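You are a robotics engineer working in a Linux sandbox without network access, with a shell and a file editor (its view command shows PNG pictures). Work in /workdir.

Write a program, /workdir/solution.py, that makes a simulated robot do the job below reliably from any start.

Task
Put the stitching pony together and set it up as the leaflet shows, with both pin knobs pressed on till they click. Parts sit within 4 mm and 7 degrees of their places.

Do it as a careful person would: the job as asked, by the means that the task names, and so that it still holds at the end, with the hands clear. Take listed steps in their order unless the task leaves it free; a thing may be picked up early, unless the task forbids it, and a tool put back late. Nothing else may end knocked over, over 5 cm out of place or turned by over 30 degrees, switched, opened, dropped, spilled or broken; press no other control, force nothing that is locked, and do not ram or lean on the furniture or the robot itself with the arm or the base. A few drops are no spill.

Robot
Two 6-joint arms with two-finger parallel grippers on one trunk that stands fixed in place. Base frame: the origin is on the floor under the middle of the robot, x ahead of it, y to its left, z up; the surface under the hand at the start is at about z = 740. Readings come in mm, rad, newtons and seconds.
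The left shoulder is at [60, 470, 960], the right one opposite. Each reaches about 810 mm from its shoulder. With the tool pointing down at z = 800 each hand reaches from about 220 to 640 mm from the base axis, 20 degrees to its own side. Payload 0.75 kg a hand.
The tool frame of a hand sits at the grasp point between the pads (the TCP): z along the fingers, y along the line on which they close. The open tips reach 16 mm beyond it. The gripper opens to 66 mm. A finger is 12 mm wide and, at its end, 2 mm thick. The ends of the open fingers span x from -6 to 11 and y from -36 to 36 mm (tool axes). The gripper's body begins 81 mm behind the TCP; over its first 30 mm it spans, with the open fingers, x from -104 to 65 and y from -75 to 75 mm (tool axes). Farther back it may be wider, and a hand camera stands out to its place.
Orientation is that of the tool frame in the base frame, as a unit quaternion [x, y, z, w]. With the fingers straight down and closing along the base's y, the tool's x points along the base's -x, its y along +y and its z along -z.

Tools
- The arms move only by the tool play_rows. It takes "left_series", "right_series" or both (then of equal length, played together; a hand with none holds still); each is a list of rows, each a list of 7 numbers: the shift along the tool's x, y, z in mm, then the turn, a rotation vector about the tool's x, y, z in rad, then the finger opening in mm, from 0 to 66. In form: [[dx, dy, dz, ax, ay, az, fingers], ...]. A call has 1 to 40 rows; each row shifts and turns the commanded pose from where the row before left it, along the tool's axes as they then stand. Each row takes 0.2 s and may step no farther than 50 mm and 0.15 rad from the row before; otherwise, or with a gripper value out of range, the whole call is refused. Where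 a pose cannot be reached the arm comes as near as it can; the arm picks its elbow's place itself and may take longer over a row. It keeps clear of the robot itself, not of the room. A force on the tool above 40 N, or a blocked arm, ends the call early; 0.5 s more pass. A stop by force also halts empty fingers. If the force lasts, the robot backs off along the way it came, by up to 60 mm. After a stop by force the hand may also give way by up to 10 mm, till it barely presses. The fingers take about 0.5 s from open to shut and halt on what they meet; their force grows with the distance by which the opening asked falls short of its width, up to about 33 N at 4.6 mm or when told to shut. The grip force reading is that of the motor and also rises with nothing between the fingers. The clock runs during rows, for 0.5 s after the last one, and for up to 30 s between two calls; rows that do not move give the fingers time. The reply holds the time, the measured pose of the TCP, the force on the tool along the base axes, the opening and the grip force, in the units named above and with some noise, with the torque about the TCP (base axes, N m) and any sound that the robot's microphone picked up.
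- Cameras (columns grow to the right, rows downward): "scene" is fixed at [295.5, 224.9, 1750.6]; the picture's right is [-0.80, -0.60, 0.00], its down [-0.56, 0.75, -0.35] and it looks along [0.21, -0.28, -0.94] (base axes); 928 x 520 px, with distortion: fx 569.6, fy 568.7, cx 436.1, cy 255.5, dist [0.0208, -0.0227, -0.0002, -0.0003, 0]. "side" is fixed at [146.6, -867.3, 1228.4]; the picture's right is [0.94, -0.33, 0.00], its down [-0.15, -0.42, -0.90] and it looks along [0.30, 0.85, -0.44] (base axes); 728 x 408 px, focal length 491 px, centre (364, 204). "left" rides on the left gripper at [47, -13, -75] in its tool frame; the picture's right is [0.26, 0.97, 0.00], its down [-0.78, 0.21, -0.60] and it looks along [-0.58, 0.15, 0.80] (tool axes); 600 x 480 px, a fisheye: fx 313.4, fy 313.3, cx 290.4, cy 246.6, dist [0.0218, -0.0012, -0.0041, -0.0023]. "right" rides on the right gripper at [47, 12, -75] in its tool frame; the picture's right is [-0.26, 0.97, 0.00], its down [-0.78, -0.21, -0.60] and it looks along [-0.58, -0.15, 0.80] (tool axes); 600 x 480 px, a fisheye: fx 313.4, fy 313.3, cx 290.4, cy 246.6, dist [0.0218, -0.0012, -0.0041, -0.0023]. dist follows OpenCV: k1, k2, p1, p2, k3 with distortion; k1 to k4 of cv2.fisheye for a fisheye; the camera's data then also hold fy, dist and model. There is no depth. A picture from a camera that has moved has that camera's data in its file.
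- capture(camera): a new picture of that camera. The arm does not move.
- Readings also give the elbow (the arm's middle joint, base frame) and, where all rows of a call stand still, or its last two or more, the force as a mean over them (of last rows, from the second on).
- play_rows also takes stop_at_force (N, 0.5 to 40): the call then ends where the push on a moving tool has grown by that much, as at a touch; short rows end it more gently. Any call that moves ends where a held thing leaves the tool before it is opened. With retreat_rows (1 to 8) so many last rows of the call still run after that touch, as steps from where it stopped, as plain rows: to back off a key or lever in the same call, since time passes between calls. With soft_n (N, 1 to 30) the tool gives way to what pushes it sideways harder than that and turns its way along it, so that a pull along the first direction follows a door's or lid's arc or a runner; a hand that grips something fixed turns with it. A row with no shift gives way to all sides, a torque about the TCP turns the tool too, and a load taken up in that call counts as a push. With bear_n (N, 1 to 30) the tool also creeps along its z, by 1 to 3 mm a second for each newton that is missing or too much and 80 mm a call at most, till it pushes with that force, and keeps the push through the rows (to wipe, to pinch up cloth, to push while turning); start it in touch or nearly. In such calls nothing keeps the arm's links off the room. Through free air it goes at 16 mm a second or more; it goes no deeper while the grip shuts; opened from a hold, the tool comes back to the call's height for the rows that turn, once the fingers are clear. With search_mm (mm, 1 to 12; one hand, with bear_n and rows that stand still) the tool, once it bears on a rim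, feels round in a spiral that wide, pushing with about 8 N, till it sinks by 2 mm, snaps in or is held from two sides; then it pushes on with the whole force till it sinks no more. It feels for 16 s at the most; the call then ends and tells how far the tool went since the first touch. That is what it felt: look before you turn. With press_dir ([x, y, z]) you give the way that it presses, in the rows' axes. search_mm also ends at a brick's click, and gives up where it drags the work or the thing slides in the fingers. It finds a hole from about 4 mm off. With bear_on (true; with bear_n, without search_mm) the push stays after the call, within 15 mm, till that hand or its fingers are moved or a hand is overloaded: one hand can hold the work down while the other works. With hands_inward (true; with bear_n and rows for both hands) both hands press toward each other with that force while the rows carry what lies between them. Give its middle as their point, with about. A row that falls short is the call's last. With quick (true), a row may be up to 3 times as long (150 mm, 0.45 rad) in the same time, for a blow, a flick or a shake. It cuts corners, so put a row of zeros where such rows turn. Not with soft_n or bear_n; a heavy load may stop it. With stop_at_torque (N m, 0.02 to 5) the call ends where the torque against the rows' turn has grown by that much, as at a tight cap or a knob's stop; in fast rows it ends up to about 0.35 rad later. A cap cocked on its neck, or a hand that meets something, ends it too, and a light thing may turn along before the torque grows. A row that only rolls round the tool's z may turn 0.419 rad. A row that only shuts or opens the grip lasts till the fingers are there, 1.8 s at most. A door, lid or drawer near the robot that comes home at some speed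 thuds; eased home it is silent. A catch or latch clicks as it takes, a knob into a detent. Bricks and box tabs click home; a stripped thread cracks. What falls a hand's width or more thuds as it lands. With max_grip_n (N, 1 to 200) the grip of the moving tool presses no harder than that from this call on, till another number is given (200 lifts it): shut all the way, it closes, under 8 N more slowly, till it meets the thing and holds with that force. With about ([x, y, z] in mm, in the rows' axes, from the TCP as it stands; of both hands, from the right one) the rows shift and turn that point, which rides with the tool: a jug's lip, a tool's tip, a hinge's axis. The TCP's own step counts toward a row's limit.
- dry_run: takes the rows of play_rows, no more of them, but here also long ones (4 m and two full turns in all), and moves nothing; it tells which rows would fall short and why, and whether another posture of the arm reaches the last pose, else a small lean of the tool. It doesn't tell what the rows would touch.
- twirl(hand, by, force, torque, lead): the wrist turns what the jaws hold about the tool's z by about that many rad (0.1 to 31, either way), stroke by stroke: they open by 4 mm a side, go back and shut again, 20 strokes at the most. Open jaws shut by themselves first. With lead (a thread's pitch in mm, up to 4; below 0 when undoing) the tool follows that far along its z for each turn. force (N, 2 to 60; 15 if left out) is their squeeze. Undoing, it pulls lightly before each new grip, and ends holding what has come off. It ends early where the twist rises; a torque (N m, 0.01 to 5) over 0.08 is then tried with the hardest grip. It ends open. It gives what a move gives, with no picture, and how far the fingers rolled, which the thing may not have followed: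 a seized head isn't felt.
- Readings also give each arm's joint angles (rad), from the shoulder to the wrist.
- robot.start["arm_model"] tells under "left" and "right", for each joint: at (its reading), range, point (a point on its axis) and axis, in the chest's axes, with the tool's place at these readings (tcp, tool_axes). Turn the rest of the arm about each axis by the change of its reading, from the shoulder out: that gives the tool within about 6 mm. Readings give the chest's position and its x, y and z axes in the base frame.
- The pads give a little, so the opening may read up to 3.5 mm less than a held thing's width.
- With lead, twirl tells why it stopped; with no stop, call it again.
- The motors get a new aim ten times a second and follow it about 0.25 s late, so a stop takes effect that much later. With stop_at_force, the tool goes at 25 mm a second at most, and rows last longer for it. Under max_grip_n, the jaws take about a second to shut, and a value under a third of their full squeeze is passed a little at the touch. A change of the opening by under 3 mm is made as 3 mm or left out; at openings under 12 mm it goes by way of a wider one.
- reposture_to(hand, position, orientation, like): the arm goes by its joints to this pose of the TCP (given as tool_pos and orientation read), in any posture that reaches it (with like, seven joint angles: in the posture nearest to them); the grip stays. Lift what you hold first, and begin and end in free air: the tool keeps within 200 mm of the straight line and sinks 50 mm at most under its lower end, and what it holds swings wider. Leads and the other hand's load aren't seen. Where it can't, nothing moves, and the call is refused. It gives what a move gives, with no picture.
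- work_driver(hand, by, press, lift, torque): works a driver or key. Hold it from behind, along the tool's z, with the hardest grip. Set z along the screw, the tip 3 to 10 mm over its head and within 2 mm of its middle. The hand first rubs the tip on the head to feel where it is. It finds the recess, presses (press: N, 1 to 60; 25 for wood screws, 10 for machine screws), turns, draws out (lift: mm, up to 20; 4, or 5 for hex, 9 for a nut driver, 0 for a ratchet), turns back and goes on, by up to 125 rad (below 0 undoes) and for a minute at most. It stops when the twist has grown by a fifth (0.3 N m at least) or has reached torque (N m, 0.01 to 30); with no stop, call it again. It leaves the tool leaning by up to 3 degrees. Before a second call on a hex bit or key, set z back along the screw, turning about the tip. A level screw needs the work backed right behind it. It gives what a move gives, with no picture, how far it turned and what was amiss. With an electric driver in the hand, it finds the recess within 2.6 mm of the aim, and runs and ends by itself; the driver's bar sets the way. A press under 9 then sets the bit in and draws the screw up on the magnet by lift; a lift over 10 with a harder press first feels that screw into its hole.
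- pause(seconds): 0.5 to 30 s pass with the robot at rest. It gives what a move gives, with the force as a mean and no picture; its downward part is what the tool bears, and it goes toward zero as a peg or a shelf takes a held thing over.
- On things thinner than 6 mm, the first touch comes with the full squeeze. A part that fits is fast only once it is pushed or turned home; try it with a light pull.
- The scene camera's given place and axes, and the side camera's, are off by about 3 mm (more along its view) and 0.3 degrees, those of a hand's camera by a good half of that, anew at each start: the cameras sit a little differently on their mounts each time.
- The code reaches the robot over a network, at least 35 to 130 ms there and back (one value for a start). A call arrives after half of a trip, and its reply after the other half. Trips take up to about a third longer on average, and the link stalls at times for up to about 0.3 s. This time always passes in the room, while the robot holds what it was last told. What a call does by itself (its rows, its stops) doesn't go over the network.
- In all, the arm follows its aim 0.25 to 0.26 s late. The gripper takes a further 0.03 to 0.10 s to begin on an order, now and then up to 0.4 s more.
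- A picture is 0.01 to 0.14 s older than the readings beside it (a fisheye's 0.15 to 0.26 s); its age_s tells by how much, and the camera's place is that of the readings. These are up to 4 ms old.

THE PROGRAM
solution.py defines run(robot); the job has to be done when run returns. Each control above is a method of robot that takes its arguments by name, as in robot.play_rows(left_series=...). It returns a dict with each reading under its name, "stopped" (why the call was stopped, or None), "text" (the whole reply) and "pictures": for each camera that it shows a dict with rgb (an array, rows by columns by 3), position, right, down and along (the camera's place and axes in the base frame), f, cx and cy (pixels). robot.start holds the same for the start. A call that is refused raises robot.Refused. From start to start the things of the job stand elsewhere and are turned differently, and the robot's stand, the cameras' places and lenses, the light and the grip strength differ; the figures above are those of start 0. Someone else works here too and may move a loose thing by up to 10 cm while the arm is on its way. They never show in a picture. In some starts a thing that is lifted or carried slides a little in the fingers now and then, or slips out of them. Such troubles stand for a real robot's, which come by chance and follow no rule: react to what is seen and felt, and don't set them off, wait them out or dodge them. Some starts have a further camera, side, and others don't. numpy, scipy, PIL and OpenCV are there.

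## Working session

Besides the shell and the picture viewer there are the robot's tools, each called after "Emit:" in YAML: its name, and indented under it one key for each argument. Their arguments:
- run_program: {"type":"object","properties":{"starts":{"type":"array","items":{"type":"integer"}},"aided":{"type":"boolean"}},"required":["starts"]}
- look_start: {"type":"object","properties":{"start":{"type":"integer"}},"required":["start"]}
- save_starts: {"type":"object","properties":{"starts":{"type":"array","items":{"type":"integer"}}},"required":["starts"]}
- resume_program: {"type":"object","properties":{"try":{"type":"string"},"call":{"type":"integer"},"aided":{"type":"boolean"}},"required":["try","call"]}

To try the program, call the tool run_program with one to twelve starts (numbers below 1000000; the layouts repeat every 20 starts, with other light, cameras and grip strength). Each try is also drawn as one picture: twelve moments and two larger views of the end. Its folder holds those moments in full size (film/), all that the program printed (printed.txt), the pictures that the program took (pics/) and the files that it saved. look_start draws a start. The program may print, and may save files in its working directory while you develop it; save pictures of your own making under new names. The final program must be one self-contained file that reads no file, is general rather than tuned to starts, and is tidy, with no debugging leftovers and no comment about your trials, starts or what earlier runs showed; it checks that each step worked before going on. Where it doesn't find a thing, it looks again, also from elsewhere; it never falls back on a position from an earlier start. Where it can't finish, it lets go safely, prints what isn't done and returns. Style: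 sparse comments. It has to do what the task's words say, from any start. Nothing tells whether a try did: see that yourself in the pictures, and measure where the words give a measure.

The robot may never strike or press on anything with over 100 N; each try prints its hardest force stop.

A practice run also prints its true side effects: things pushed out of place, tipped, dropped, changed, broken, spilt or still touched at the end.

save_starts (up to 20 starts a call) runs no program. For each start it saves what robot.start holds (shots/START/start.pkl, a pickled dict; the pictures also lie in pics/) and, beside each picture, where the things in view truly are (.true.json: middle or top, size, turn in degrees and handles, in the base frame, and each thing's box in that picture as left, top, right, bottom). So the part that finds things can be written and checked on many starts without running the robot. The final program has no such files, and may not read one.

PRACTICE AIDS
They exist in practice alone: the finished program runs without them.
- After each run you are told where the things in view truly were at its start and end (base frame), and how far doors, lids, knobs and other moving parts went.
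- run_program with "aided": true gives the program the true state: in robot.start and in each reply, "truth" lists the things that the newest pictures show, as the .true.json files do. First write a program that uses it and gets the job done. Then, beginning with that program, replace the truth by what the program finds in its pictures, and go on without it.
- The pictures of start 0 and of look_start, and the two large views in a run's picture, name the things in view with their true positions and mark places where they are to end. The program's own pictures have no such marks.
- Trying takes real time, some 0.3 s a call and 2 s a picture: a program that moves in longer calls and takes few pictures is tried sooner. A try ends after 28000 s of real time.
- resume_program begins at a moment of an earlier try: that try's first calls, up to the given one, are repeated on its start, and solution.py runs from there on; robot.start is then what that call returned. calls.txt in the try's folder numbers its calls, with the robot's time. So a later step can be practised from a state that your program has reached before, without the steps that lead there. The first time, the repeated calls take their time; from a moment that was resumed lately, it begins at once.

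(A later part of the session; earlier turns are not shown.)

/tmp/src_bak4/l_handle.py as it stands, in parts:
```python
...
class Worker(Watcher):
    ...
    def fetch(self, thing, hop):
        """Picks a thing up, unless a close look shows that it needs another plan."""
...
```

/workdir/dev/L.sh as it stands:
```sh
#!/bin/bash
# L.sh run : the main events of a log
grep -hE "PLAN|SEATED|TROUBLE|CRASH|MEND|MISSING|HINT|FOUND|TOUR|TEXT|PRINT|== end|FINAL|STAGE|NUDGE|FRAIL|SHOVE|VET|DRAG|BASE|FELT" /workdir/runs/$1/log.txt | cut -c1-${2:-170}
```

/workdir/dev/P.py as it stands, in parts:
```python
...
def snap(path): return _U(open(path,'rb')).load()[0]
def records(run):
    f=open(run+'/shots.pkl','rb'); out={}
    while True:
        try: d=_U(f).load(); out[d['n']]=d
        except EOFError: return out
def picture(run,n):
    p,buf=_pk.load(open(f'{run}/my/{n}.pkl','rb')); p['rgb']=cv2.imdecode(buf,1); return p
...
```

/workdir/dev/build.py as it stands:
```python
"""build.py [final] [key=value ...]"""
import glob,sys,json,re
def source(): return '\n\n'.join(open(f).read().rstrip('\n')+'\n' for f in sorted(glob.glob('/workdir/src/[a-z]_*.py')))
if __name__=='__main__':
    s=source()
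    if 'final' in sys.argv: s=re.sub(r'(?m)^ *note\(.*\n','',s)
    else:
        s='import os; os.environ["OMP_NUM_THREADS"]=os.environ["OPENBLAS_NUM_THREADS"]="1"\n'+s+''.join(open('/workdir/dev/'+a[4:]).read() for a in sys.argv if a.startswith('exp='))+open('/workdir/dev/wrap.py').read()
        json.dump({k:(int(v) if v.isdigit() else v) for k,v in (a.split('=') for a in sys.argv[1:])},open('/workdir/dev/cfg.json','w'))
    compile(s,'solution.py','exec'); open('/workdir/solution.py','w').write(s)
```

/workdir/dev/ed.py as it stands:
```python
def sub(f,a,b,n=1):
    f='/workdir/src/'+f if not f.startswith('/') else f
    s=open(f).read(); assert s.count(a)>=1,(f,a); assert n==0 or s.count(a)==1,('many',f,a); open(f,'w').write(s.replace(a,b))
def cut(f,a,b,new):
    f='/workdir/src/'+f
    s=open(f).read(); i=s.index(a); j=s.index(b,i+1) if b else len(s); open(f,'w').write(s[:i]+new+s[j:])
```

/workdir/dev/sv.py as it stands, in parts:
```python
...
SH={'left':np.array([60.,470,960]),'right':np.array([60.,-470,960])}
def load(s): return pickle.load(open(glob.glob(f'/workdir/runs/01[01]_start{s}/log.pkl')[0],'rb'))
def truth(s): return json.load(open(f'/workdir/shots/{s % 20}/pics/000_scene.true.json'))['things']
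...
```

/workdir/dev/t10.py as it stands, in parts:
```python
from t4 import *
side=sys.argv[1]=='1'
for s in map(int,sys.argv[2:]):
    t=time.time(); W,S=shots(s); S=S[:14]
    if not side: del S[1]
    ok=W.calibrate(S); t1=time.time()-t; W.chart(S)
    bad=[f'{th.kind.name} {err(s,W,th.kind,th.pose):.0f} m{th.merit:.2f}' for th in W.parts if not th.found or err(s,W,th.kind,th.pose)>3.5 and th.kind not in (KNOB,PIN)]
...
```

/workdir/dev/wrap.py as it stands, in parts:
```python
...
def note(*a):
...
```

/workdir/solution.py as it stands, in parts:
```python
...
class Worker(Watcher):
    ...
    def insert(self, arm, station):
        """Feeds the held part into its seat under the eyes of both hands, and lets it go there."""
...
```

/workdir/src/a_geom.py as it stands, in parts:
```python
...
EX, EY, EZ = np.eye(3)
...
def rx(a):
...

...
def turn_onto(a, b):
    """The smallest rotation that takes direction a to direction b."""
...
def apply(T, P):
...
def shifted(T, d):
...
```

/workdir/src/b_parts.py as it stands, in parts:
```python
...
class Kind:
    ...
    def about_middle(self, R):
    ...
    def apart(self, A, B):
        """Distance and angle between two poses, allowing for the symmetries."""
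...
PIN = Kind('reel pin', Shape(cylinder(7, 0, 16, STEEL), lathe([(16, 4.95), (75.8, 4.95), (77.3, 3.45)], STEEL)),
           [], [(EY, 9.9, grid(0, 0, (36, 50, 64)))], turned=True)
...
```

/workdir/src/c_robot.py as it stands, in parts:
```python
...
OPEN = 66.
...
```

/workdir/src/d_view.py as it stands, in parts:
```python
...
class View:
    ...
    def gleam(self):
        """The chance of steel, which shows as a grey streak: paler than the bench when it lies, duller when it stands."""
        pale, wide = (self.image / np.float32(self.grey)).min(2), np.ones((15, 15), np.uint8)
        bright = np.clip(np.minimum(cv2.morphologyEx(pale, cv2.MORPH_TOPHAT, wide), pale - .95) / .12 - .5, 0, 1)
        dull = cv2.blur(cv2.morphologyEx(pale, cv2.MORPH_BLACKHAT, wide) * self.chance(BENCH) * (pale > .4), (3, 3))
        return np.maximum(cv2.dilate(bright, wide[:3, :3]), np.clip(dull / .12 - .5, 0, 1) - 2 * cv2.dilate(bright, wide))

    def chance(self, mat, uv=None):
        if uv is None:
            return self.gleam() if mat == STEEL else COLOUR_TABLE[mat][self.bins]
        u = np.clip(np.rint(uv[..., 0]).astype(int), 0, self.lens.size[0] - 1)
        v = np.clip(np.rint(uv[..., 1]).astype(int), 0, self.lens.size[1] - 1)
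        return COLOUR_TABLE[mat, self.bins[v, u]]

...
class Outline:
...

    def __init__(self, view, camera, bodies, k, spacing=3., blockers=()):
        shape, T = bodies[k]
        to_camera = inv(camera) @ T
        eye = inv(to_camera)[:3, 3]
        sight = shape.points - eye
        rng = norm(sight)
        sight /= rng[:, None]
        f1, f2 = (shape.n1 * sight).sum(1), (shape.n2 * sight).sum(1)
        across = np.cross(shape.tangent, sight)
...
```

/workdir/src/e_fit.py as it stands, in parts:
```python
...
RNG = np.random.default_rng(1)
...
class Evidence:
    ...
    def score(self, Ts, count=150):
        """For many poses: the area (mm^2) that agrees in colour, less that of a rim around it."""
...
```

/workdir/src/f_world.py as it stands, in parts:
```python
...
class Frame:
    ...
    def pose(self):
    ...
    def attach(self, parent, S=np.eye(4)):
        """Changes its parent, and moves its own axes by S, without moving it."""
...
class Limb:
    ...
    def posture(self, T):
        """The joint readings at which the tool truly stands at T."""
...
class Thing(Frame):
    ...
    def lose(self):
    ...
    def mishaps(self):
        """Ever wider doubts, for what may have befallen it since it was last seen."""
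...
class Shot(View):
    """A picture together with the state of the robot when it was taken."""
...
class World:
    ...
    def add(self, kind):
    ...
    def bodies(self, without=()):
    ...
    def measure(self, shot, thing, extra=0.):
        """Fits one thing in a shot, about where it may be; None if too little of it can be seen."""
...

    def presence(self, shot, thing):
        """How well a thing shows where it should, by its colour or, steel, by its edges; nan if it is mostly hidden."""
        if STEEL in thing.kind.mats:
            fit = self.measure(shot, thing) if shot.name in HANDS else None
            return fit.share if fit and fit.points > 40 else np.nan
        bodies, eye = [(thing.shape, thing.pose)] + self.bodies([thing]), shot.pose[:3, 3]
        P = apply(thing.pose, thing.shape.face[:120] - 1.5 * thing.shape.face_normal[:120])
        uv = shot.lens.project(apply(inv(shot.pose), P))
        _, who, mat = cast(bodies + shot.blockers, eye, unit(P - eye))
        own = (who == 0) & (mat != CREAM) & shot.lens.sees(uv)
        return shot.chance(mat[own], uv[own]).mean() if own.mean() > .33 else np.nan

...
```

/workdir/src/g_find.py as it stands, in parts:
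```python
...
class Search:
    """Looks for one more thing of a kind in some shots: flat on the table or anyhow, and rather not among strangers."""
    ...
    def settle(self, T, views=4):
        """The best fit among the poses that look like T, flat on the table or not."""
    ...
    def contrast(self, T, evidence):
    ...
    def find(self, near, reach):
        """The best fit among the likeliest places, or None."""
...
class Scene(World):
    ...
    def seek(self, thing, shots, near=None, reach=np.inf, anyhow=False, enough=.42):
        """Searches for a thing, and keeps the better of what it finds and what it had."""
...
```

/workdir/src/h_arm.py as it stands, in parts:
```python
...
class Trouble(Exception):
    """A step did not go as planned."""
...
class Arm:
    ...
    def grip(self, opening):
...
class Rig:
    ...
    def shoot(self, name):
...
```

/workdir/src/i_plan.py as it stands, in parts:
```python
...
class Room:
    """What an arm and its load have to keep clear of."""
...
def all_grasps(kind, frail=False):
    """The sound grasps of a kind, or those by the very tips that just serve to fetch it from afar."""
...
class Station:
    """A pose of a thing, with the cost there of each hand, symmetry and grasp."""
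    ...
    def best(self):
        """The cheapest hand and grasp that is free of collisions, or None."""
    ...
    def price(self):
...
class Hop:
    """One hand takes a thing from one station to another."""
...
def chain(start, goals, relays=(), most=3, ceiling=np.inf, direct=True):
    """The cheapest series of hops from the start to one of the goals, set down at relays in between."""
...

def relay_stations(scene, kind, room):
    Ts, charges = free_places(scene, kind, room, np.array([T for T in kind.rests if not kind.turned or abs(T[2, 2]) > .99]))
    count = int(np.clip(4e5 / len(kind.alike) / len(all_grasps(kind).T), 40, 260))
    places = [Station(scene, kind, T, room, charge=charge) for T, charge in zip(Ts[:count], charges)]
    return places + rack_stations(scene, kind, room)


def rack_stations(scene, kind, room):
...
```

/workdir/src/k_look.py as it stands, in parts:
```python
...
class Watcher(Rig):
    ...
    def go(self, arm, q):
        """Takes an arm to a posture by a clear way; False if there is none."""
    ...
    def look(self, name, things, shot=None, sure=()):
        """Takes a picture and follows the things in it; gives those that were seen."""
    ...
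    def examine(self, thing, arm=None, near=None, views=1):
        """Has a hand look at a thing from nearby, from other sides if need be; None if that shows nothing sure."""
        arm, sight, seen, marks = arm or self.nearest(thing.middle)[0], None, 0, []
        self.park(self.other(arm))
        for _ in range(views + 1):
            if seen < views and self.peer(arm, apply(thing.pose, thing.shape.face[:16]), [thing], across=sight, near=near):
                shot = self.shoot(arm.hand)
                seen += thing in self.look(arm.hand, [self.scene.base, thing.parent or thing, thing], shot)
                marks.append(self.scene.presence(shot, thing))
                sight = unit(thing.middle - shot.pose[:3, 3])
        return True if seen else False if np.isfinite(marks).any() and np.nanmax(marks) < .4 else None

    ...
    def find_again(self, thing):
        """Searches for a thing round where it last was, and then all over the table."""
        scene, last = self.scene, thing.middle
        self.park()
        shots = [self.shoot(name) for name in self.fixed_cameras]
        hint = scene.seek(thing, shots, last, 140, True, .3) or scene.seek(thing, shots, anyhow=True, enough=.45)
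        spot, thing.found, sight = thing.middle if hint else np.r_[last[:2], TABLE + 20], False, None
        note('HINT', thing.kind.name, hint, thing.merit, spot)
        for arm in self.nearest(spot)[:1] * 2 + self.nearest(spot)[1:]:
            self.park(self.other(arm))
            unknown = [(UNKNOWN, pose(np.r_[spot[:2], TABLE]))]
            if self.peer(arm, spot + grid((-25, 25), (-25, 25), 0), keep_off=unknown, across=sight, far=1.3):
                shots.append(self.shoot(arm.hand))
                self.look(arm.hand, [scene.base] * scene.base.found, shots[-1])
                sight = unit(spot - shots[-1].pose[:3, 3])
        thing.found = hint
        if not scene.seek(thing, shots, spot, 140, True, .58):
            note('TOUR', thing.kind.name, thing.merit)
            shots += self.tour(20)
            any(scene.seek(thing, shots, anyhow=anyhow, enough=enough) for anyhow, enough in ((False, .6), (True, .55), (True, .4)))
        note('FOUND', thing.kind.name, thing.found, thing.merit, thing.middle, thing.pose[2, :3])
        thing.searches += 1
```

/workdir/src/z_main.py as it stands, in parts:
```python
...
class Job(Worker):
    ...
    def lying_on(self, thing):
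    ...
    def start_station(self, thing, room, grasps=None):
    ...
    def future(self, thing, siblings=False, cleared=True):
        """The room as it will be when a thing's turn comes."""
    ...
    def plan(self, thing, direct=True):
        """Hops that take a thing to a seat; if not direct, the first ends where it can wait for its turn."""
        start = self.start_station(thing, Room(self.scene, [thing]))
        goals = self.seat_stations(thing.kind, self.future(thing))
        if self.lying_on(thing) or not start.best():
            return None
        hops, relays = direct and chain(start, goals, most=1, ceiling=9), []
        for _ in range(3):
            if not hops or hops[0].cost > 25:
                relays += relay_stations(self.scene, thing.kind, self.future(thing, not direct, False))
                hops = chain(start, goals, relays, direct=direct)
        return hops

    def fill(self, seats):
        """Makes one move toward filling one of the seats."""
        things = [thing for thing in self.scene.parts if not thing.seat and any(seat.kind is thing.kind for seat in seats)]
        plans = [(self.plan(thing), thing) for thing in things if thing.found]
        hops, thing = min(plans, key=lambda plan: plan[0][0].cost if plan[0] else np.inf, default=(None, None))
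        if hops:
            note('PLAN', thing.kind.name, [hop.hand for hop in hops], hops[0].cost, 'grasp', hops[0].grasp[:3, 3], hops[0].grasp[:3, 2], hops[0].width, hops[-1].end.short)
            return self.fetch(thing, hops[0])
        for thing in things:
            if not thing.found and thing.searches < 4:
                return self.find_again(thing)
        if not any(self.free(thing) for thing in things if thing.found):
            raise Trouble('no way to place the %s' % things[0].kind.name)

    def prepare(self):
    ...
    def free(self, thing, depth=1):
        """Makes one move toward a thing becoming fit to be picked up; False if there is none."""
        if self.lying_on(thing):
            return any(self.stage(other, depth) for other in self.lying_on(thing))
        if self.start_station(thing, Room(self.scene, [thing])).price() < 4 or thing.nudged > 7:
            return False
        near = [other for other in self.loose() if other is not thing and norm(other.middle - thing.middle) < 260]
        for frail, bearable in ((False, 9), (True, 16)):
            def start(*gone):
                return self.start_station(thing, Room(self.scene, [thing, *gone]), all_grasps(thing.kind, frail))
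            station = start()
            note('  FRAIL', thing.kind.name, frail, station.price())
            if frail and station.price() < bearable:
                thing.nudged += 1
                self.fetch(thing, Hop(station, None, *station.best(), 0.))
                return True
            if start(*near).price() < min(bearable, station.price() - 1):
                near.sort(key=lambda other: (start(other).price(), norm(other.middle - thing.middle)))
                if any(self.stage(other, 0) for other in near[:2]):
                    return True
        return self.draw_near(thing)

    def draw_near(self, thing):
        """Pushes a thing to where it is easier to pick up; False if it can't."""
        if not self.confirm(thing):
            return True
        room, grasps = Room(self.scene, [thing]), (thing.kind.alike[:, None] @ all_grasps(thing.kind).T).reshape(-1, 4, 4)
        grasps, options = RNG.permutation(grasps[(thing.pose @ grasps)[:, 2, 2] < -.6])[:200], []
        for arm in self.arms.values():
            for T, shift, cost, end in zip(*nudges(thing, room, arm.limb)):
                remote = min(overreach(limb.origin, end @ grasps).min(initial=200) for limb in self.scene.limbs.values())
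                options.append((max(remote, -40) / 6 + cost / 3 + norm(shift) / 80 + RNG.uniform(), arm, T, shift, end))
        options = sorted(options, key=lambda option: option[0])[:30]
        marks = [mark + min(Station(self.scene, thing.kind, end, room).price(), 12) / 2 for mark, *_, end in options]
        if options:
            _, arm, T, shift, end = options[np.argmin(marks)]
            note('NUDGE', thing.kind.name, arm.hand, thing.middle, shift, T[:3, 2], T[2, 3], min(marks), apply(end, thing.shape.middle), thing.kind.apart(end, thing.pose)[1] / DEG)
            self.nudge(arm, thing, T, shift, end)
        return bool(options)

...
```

```bash
cd /workdir/dev; cat > t30.py <<'EOF'
from sv import *
import sys
CASES=[('029_start27',855,15,(262,263,264,265),(526.47,-2.02,768.19),(.28,-.96,-.03)),('030_start2',55,14,(25,26,27,28,29),(436.3,248.2,746.2),(-1,.05,-.03)),
('030_start2',197,15,(78,79,80,81,82),(474.5,216.6,746.2),(-.47,.88,-.03)),('030_start7',90,14,(36,37,38,39,40),(340.4,29.9,746.2),(0,-1,-.03)),('030_start7',156,15,(59,60,61,62,63),(347.3,24.8,778.65),(0,0,1))]
def prep(c):
    run='/workdir/runs/'+c[0]; R=records(run); job=snap(f'{run}/snap{c[1]}.pkl'); W=job.scene; th=W.parts[c[2]]; S=[]
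    for n in c[3]:
        p=picture(run,n); s=Shot(W,R[n]['name'] if n in R else ('scene' if p['rgb'].shape[1]>800 else 'side'),p)
        if n in R: s.pose,s.blockers=R[n]['pose'],R[n]['blockers']
        S.append(s)
    th.seat and th.seat.__dict__.update(key=None); last=th.middle; th.lose()
    Rr=turn_onto(EZ,c[5]); return W,th,S,last,pose(c[4]-Rr@PIN.shape.middle,Rr)
for c in CASES:
    W,th,S,last,T=prep(c); se=Search(PIN,S,W.bodies([th]),True,1,W.clutter)
    f=se.settle(T)
    print(c[0],'true score',[int(e.score(T[None],300)[0]) for e in se.evidence],'merit %.2f share %.2f'%(f.merit,f.share),'contrast %.2f'%se.contrast(f.T,se.evidence),apply(f.T,PIN.shape.middle),f.T[:3,2])
    for near,reach in ((last,140),(last,140),(None,np.inf)):
        f=se.find(near,reach); print('    ',f and ('%.2f'%f.merit, np.array(PIN.apart(f.T,T))*[1,57]),end='')
    print()
EOF
cat > /tmp/e8.py <<'EOF'
from ed import *
cut('d_view.py', "        return np.maximum(cv2.dilate(bright", "    def chance", '''        k = 5 if self.lens.fisheye else 3
        return np.maximum(cv2.dilate(bright, wide[:k, :k]), np.clip(dull / .12 - .5, 0, 1) * float(os.environ['D']))

''')
EOF
PYTHONPATH=. python3 /tmp/e8.py; for D in 0 .6 1; do echo D=$D; D=$D python3 t30.py; done
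```

```text
D=0
029_start27 true score [375, 77, 324, -50] merit 0.44 share 0.64 contrast 0.50 [530.14   1.42 772.77] [ 0.24 -0.97 -0.09]
     ('0.43', array([7.15, 3.52]))     ('0.53', array([3.17, 0.59]))     ('-0.01', array([369.22, 142.47]))
030_start2 true score [45, -46, 80, 262, 716] merit 0.25 share 0.52 contrast 0.30 [437.37 247.15 746.12] [ 0.99 -0.12 -0.03]
     ('0.45', array([0.82, 0.19]))     ('0.28', array([  1.37, 173.89]))     ('0.58', array([316.50, 118.41]))
030_start2 true score [62, -72, 688, 248, 343] merit 0.38 share 0.53 contrast 0.47 [474.34 216.89 746.27] [-0.47  0.88 -0.04]
     ('0.40', array([0.35, 1.08]))     ('0.44', array([0.56, 1.79]))     ('0.68', array([276.33,  75.80]))
030_start7 true score [451, 253, 566, 64, 418] merit -0.00 share 0.55 contrast 0.20 [348.07  30.16 746.47] [-0.00  1.00 -0.03]
     ('0.35', array([ 28.62, 142.77]))     ('0.24', array([5.26, 4.98]))     ('0.19', array([ 31.97, 123.01]))
030_start7 true score [173, -163, 61, -53, 183] merit 0.09 share 0.79 contrast -0.00 [339.27  19.40 778.64] [-0.00 -0.00 -1.00]
     ('0.42', array([40.63, 94.38]))     ('0.25', array([59.74, 91.52]))     ('0.39', array([39.68, 93.65]))
D=.6
029_start27 true score [375, 77, 321, -50] merit 0.44 share 0.64 contrast 0.51 [530.14   1.42 772.77] [ 0.24 -0.97 -0.09]
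     ('0.46', array([7.57, 4.86]))     ('0.25', array([  3.59, 173.61]))     ('-0.05', array([373.64, 129.33]))
030_start2 true score [42, -48, 66, 210, 615] merit 0.49 share 0.55 contrast 0.63 [435.76 244.37 743.29] [-0.99  0.08 -0.10]
     ('0.44', array([1.35, 3.93]))     ('0.24', array([15.77,  2.91]))     ('0.43', array([307.82, 102.35]))
030_start2 true score [59, 0, 761, 473, 526] merit 0.52 share 0.52 contrast 0.95 [474.52 216.75 746.26] [-0.47  0.88 -0.04]
     ('0.52', array([0.30, 0.49]))     ('0.53', array([0.17, 0.55]))     ('0.53', array([0.12, 0.59]))
030_start7 true score [418, 253, 529, 74, 454] merit 0.50 share 0.50 contrast 0.91 [340.19  27.80 746.26] [-0.08  1.00 -0.04]
     ('0.39', array([6.55, 1.10]))     ('0.50', array([5.73, 7.26]))     ('0.55', array([7.01, 4.63]))
030_start7 true score [183, 164, 96, -56, 211] merit 0.54 share 0.76 contrast 0.41 [347.28  24.76 778.35] [0.00 0.00 1.00]
     ('0.36', array([41.83, 91.47]))     ('0.60', array([0.34, 0.04]))     ('0.63', array([0.20, 0.07]))
D=1
029_start27 true score [374, 74, 316, -50] merit 0.43 share 0.63 contrast 0.52 [530.14   1.52 772.77] [ 0.24 -0.97 -0.09]
     ('0.37', array([3.28, 1.98]))     ('0.41', array([4.70, 5.98]))     ('0.09', array([229.09,  64.72]))
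030_start2 true score [41, -49, 58, 221, 542] merit 0.24 share 0.52 contrast 0.35 [435.80 247.27 746.19] [ 0.99 -0.12 -0.03]
     ('0.35', array([  1.96, 173.65]))     ('0.37', array([1.25, 4.55]))     ('0.34', array([330.61, 143.03]))
030_start2 true score [48, 51, 814, 653, 663] merit 0.54 share 0.55 contrast 0.98 [474.64 216.72 746.26] [-0.46  0.89 -0.04]
     ('0.54', array([0.17, 0.30]))     ('0.48', array([0.31, 0.53]))     ('0.52', array([0.12, 0.29]))
030_start7 true score [399, 253, 503, 81, 481] merit 0.48 share 0.54 contrast 0.81 [343.51  26.14 746.17] [-0.08 -1.00 -0.03]
     ('0.39', array([  8.14, 175.45]))     ('0.53', array([7.21, 0.28]))     ('0.49', array([  3.56, 175.31]))
030_start7 true score [201, 342, 96, -56, 237] merit 0.67 share 0.75 contrast 0.64 [347.28  24.72 778.34] [0.00 0.00 1.00]
     ('0.77', array([0.24, 0.06]))     ('0.74', array([0.23, 0.08]))     ('0.71', array([0.25, 0.09]))
```

```bash
cd /workdir/dev; cat > /tmp/e9.py <<'EOF'
from ed import *
sub('d_view.py', "np.clip(dull / .12 - .5, 0, 1) * float(os.environ['D']))", "np.clip(dull / .14 - .4, 0, .85))")
sub('f_world.py', '''    def presence(self, shot, thing):''', '''    def try_reversed(self, shot, thing):
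        """Turns a thing end for end if it fits a close picture better so."""
        flip, marks = thing.kind.about_middle(rx(np.pi)), []
        for _ in range(2):
            fit = self.measure(shot, thing, thing.mishaps()[1])
            marks.append(fit.hits + fit.inner_hits - .4 * fit.points if fit else 0)
            thing.attach(thing.parent, flip)
        if marks[1] > marks[0] + 3:
            thing.attach(thing.parent, flip)
        note('  reversed?', thing.kind.name, marks)

    def presence(self, shot, thing):''')
sub('l_handle.py', '''        shot = self.shoot(arm.hand)
        if thing not in self.look(arm.hand, [self.scene.base, thing], shot)''', '''        shot = self.shoot(arm.hand)
        if thing.upset and thing.kind.turned and abs(thing.pose[2, 2]) < .5:
            self.scene.try_reversed(shot, thing)
        if thing not in self.look(arm.hand, [self.scene.base, thing], shot)''')
sub('k_look.py', "spot, 140, True, .58):", "spot, 140, True, .5):")
sub('k_look.py', '''            any(scene.seek(thing, shots, anyhow=anyhow, enough=enough) for anyhow, enough in ((False, .6), (True, .55), (True, .4)))
''', '''            any(scene.seek(thing, shots, *how) for how in (
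                (None, np.inf, False, .62), (last, 140, True, .42), (None, np.inf, True, .55), (last, 220, True, .33),
                (None, np.inf, True, .4)))
''')
sub('i_plan.py', "def relay_stations(scene, kind, room):", "def relay_stations(scene, kind, room, grasps):")
sub('i_plan.py', "len(all_grasps(kind).T), 40, 260))", "len(grasps.T), 40, 260))")
sub('i_plan.py', '''    places = [Station(scene, kind, T, room, charge=charge) for T, charge in zip(Ts[:count], charges)]
    return places + rack_stations(scene, kind, room)
''', '''    return [Station(scene, kind, T, room, charge=charge, grasps=grasps) for T, charge in zip(Ts[:count], charges)]
''')
sub('z_main.py', '''                relays += relay_stations(self.scene, thing.kind, self.future(thing, not direct, False))
''', '''                room = self.future(thing, not direct, False)
                relays += relay_stations(self.scene, thing.kind, room, start.grasps) + rack_stations(self.scene, thing.kind, room)
''')
sub('z_main.py', '''        if not any(self.free(thing) for thing in things if thing.found):
            raise Trouble('no way to place the %s' % things[0].kind.name)
''', '''        found = [thing for thing in things if thing.found]
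        if not any(self.free(thing) for thing in found) and not any(self.shuffle(thing) for thing in found):
            for thing in found:
                thing.lose()
            raise Trouble('no way to place the %s' % things[0].kind.name)
''')
sub('z_main.py', '''            if frail and station.price() < bearable:
                thing.nudged += 1
                self.fetch(thing, Hop(station, None, *station.best(), 0.))
                return True
''', '''            if frail and station.price() < bearable:
                return self.shuffle(thing, station.grasps)
''')
sub('z_main.py', '''    def draw_near(self, thing):''', '''    def shuffle(self, thing, grasps=None):
        """Picks a thing up only to set it down elsewhere, a round one upright if it can; False if it can't."""
        start = self.start_station(thing, Room(self.scene, [thing]), grasps)
        if thing.nudged > 7 or self.lying_on(thing) or not start.best():
            return False
        thing.nudged += 1
        hops = thing.kind.turned and chain(start, relay_stations(self.scene, thing.kind, start.room, start.grasps), most=1)
        note('  SHUFFLE', thing.kind.name, hops and hops[0].cost)
        self.fetch(thing, hops[0] if hops else Hop(start, None, *start.best(), 0.))
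        return True

    def draw_near(self, thing):''')
EOF
PYTHONPATH=. python3 /tmp/e9.py; sed -i 's/|FELT"/|FELT|SHUFFLE|reversed"/' L.sh; python3 t30.py; cat > t31.py <<'EOF'
"""t31.py snap index : shuffle plan for a part"""
from sv import *
import sys
job=snap(sys.argv[1]); W=job.scene; th=W.parts[int(sys.argv[2])]
print(th.kind.name,th.middle,th.pose[:3,2])
for frail in (False,True):
    t=time.time(); st=job.start_station(th,Room(W,[th]),all_grasps(th.kind,frail)); p=st.price()
    h=np.isfinite(p) and chain(st,relay_stations(W,th.kind,st.room,st.grasps),most=1)
    print(frail,len(st.grasps.T),p,h and (h[0].cost,h[0].hand,h[0].grasp[:3,3],h[0].grasp[:3,2],h[0].end.T[:3,3]),time.time()-t)
EOF
python3 t31.py ../runs/030_start2/snap136.pkl 14; python3 t31.py ../runs/030_start2/snap174.pkl 14; python3 t31.py ../runs/030_start7/snap131.pkl 14
```

```text
029_start27 true score [374, 75, 318, -50] merit 0.44 share 0.63 contrast 0.53 [530.13   1.50 772.74] [ 0.24 -0.97 -0.08]
     ('0.52', array([3.07, 0.65]))     ('0.51', array([3.09, 0.68]))     ('0.43', array([4.23, 5.88]))
030_start2 true score [41, -49, 62, 216, 563] merit 0.28 share 0.51 contrast 0.38 [437.69 247.14 746.14] [ 0.99 -0.12 -0.03]
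     ('0.37', array([  7.51, 178.69]))     ('0.30', array([ 42.92, 167.27]))     ('0.38', array([281.86,  44.68]))
030_start2 true score [49, 31, 798, 578, 604] merit 0.52 share 0.52 contrast 0.99 [474.47 216.79 746.26] [-0.46  0.88 -0.04]
     ('0.52', array([0.38, 1.30]))     ('0.52', array([0.26, 0.49]))     ('0.53', array([0.48, 1.47]))
030_start7 true score [406, 253, 511, 80, 467] merit 0.50 share 0.50 contrast 0.92 [340.31  27.23 746.16] [-0.08  1.00 -0.03]
     ('0.45', array([6.74, 0.25]))     ('0.51', array([  1.43, 173.42]))     ('0.47', array([  5.45, 173.08]))
030_start7 true score [188, 274, 95, -55, 225] merit 0.65 share 0.74 contrast 0.58 [347.27  24.81 778.35] [0.00 0.00 1.00]
     ('0.73', array([0.24, 0.06]))     ('0.73', array([0.31, 0.03]))     ('0.44', array([56.07, 98.48]))
reel pin [436.02 245.05 746.09] [-1.00  0.06 -0.03]
False 554 inf False 0.0845186710357666
True 2066 6.419275617218322 None 2.3973946571350098
reel pin [394.53 306.91 746.09] [-0.59 -0.81 -0.03]
False 554 3.532499926042053 None 0.49420952796936035
True 2066 4.8042210875851925 (np.float32(12.445314), 'left', array([ 9.64,  9.64, 44.89]), array([-0.65, -0.65, -0.38]), array([450.65, -20.03, 740.00])) 2.696655750274658
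reel pin [357.80 -23.10 750.13] [ 0.10 -0.99 -0.03]
False 554 1.21722759480426 (np.float32(9.391764), 'right', array([ 6.29,  6.29, 44.60]), array([-0.61, -0.61, -0.50]), array([ 597.78, -141.76,  740.00])) 1.2614691257476807
True 2066 3.137453244517546 (np.float32(11.75511), 'right', array([ 8.56,  8.56, 48.59]), array([-0.65, -0.65, -0.38]), array([ 400.95, -112.88,  740.00])) 4.325780868530273
```

```bash
cd /workdir/dev; mkdir -p /tmp/wbak; cp w*.pkl /tmp/wbak/; (python3 t10.py 1 0 1 2 3 4 5 6 7 8 9 > /tmp/r1.txt 2>&1 &  python3 t10.py 1 10 11 12 13 14 15 16 17 18 19 > /tmp/r2.txt 2>&1; wait); cat /tmp/r1.txt /tmp/r2.txt
```

```text
0 True 8 26 87788889977988888 2 1 []
1 True 7 27 88788789876998889 2 1 []
2 True 7 22 98778988877988798 2 1 []
3 True 7 23 98788788977988888 2 1 []
4 True 7 26 87787889887888898 2 2 []
5 True 7 25 88788989877978898 2 1 []
6 True 8 25 98897889977888998 2 1 []
7 True 8 26 97888889886987889 3 1 []
8 True 7 22 97798879977988888 2 1 []
9 True 7 23 98788989886988889 2 1 []
10 True 7 22 98889889987988887 2 1 []
11 True 9 24 78788888877988888 2 1 []
12 True 8 25 87678888977888888 2 1 []
13 True 7 21 88788888977988899 2 2 []
14 True 7 21 98787889977988899 2 1 []
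15 True 8 28 98798889987988898 2 1 []
16 True 7 24 98788889877988889 2 1 []
17 True 7 21 88888888977988988 2 1 []
18 True 8 24 88789889977988888 3 1 []
19 True 7 25 87788789987888888 2 1 []
```

```bash
cd /workdir/dev; cat t13.py; (timeout 560 python3 t13.py 9 10 15 18 > /tmp/r1.txt 2>&1 &  timeout 560 python3 t13.py 17 16 19 1 > /tmp/r2.txt 2>&1; wait); cat /tmp/r1.txt /tmp/r2.txt | cut -c1-600
```

```text
"""offline dry executive: t13.py S..."""
from sv import *
import sys
class Dry(Job):
    def __init__(self,s):
        self.scene=W=world(s); W.things=W.things[:21]; self.steps=leaflet_steps(W.base); self.seats=[x for st in self.steps for x in st]
        self.vetted={}; self.base_stood,self.base_suits=W.base.middle,False; self.out=[]; self.surveyed=self.inspected=True; self.arms={h:Arm(self,h) for h in HANDS}
        for h,l in W.limbs.items(): l.read(PARK[h],OPEN)
    def glance(self): pass
    def inspect(self): pass
    def confirm(self,thing,*a,**k): return True
    def fetch(self,th,hop):
        if th is self.scene.base: th.put(shifted(th.T,hop.start.way)); self.out.append(f'DRAG({hop.hand} {hop.start.way.round()})'); return
        if not hop.end:
            a=self.arms[hop.hand]; a.held,a.hold=th,hop.width; T0=th.T; th.T,th.parent=inv(hop.grasp),a.limb.tool; a.limb.read(a.limb.posture(T0@hop.grasp),OPEN)
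            st=self.refuge(a); a.held=None; a.limb.read(PARK[a.hand],OPEN); th.put(st.T); self.out.append(f'FRAIL({th.kind.name} {hop.start.price():.1f} {th.middle.round()})'); return
        st=hop.end; th.put(st.T); th.T=st.T; final=st.seat and st.seat.holder is self.scene.base
        if final: th.seat,st.seat.thing,st.seat.clicked=st.seat,th,True
        if final and th.kind is WASHER: st.seat.host.snug=False
        self.out.append(th.kind.name[:3]+hop.hand[0].upper()+(f'{hop.cost-HOP:.0f}' if final else 'k' if st.seat else '~')+(f's{st.short}' if st.short else ''))
    def shove(self,seat):
        th,out=seat.thing,seat.outward; left=seat.gauge(th.pose)[0]; room=Room(self.scene,[th])
        c=min(touches(th,room,a.limb,foremost(th,out),-out,seat.straddle,left)[1] for a in self.arms.values())
        self.out.append(f'shove{c:.0f}'); th.T=seat.place(); seat.snug=True
    def nudge(self,arm,th,T,shift,end):
        self.out.append(f'NUDGE({th.kind.name} {shift.round()} {th.kind.apart(end,th.pose)[1]/DEG:.0f})'); th.put(end); th.nudged+=1
    def dry(self):
        for _ in range(70):
            try:
                if not self.advance(): break
            except Trouble as e:
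                self.out.append(f'FAIL({e})'); seat=self.current; th=[p for p in self.scene.parts if not p.seat and p.kind is seat.kind][0]
                th.put(seat.place()); th.seat,seat.thing,seat.clicked=seat,th,True
if __name__=='__main__':
  for s in map(int,sys.argv[1:]):
    job=Dry(s); t=time.time(); job.dry(); print(s,round(time.time()-t),' '.join(job.out),flush=True)
9 69 NUDGE(jaw [27.00 -1.00  0.00] 15) NUDGE(jaw [60.00 -3.00 -0.00] 34) NUDGE(jaw [ 22.00 -16.00  -0.00] 16) FRAIL(jaw 5.5 [476.00 505.00 754.00]) spaL0 jawL1 jawL~ jawLk jawL1 covR2 covR~ covL1 draR5 wasR~ wasL3 wedR~ wedL1 reeL0 reeL0 bluR~ bluL0 golR~ golL0 knoL2 knoR~ knoL1 neeR1 beeR2
10 69 DRAG(left [-42.00   0.00   0.00]) NUDGE(jaw [12.00 58.00 -0.00] 17) NUDGE(jaw [-31.00  46.00   0.00] 29) spaL0 jawL1 jawL1 covR~ covL1 covR~ covL2 draR~ draL9s45 shove0 wasL~ wasR4 wedR1 reeL1 reeR2 bluR0 golR0 knoR1 knoR1 neeL0 beeL2
15 32 spaR0 jawL1 jawL4 covR1 covR6 draR~ draL1 wasR3 wedR1 reeR0 reeR0 golR0 bluR1 knoR1 knoR3 neeL0 beeR~ beeL2
18 88 FRAIL(beeswax 4.8 [ 447.00 -249.00  752.00]) knoR~ spaL0 jawL1 jawLk jawL2 covR1 covR~ covR2 draR4 wasR~ wasL2 wedR~ wedL3 reeL0 reeL0 bluL0 golR1 knoL1 knoR2 neeR0 beeR1
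17 141 DRAG(left [ -0.00 -42.00   0.00]) jawL~ bluR~ FRAIL(cover 6.6 [ 542.00 -269.00  749.00]) knoR~ spaL0 jawL1 jawL4 covR~ covL~ covL3 covR~ covL3 draR~ draR10s70 shove1 wasL4 wedR~ wedL1 reeL0 reeL0 bluL0 golL1 knoR~ knoL1 knoR~ knoL1 neeR0 beeR2
16 64 spaL~ spaL0 jawL1 jawL4 covR~ covL3 covR~ covL3 draR~ draR6s20 shove0 wasL4 wedR~ wedL3 reeL0 reeL0 bluL1 golR~ golL0 knoL1 knoR~ knoL1 beeR2 neeL~ neeR0
19 75 spaL0 jawL0 jawL1 covL1 covR4 draR5 wasL3 wedL1 reeL0 reeL0 golR~ golL0 bluR~ bluL0 knoL1 knoR~ knoL1 beeR2 neeL~ neeR0
1 65 NUDGE(jaw [55.00  9.00  0.00] 32) wasL~ spaL0 jawL1 jawL~ jawL1 covR3 covR5 draR4 wasL2 wedL1 reeL0 reeL0 golR1 bluR~ bluL0 knoL2 knoR2 neeL~ neeR0 beeL~ beeR1
```

```bash
cd /workdir/dev; free -m; cat > /tmp/m.py <<'EOF'
import resource,sys,runpy
sys.path.insert(0,'/workdir/dev'); sys.argv=sys.argv[1:]
runpy.run_path(sys.argv[0],run_name='__main__'); print('maxrss MB',resource.getrusage(resource.RUSAGE_SELF).ru_maxrss/1024)
EOF
python3 /tmp/m.py t10.py 0 3 & python3 /tmp/m.py t13.py 15; wait; cat /sys/fs/cgroup/memory.max /sys/fs/cgroup/memory.peak 2>/dev/null; for r in ../runs/029*; do echo $r $(stat -c '%y' $r/snap0.pkl | cut -c12-19) $(stat -c '%y' $r/log.txt | cut -c12-19); done; df -h /workdir | tail -1; du -sh ../runs
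```

```text
               total        used        free      shared  buff/cache   available
Mem:            3984         382        3318          13         561        3602
Swap:              0           0           0
15 54 spaR0 jawL1 jawL4 covR1 covR6 draR~ draL~ draL5 wasR3 wedR1 reeR0 reeR0 golR0 bluR1 knoR1 knoR3 neeL0 beeR~ beeL2
maxrss MB 254.4375
3 True 17 57 98788789877988888 2 1 []
maxrss MB 424.98828125
../runs/029_start24 13:09:29 13:43:27
../runs/029_start25 13:09:29 13:46:36
../runs/029_start26 13:09:41 13:44:38
../runs/029_start27 13:09:28 13:37:22
../runs/029_start31 13:09:43 13:44:29
../runs/029_start32 13:09:29 13:39:22
../runs/029_start33 13:09:41 13:43:45
../runs/029_start34 13:09:42 13:40:52
/dev/vda        252G   13G   69G  16% /
11G	../runs
```

```bash
cd /workdir/dev; cat > exp_drop.py <<'EOF'

import os as _o
_START = int(_o.getcwd().split('start')[-1])
_winit = Worker.__init__
def _winit2(self, robot):
    _winit(self, robot)
    if _START >= 1000:
        _CFG['seats'] = 8
        if _START % 4 == 2: self.steps = [self.steps[k] for k in (6, 7, 8, 9, 0, 1, 2, 3, 4, 5)]
    self.dropped = set()
Worker.__init__ = _winit2
_deliver = Worker.deliver
def _deliver2(self, arm):
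    thing = arm.held
    if _START >= 1000 and thing not in self.dropped and arm.goal and arm.goal.seat and thing is not self.scene.base:
        self.dropped.add(thing)
        T = shifted(arm.tool, (arm.goal.T[:3, 3] - thing.pose[:3, 3]) * [1, 1, 0] * RNG.uniform(.2, .6) + EZ * 40)
        self.go(arm, arm.posture(T))
        note('PLAN DROP', thing.kind.name, thing.middle)
        arm.grip(min(arm.hold + 15, OPEN)); arm.grip(0.)
        raise Trouble('dropped on purpose')
    return _deliver(self, arm)
Worker.deliver = _deliver2
EOF
python3 build.py exp=exp_drop.py calls=2300
```

```text
(no output)
```

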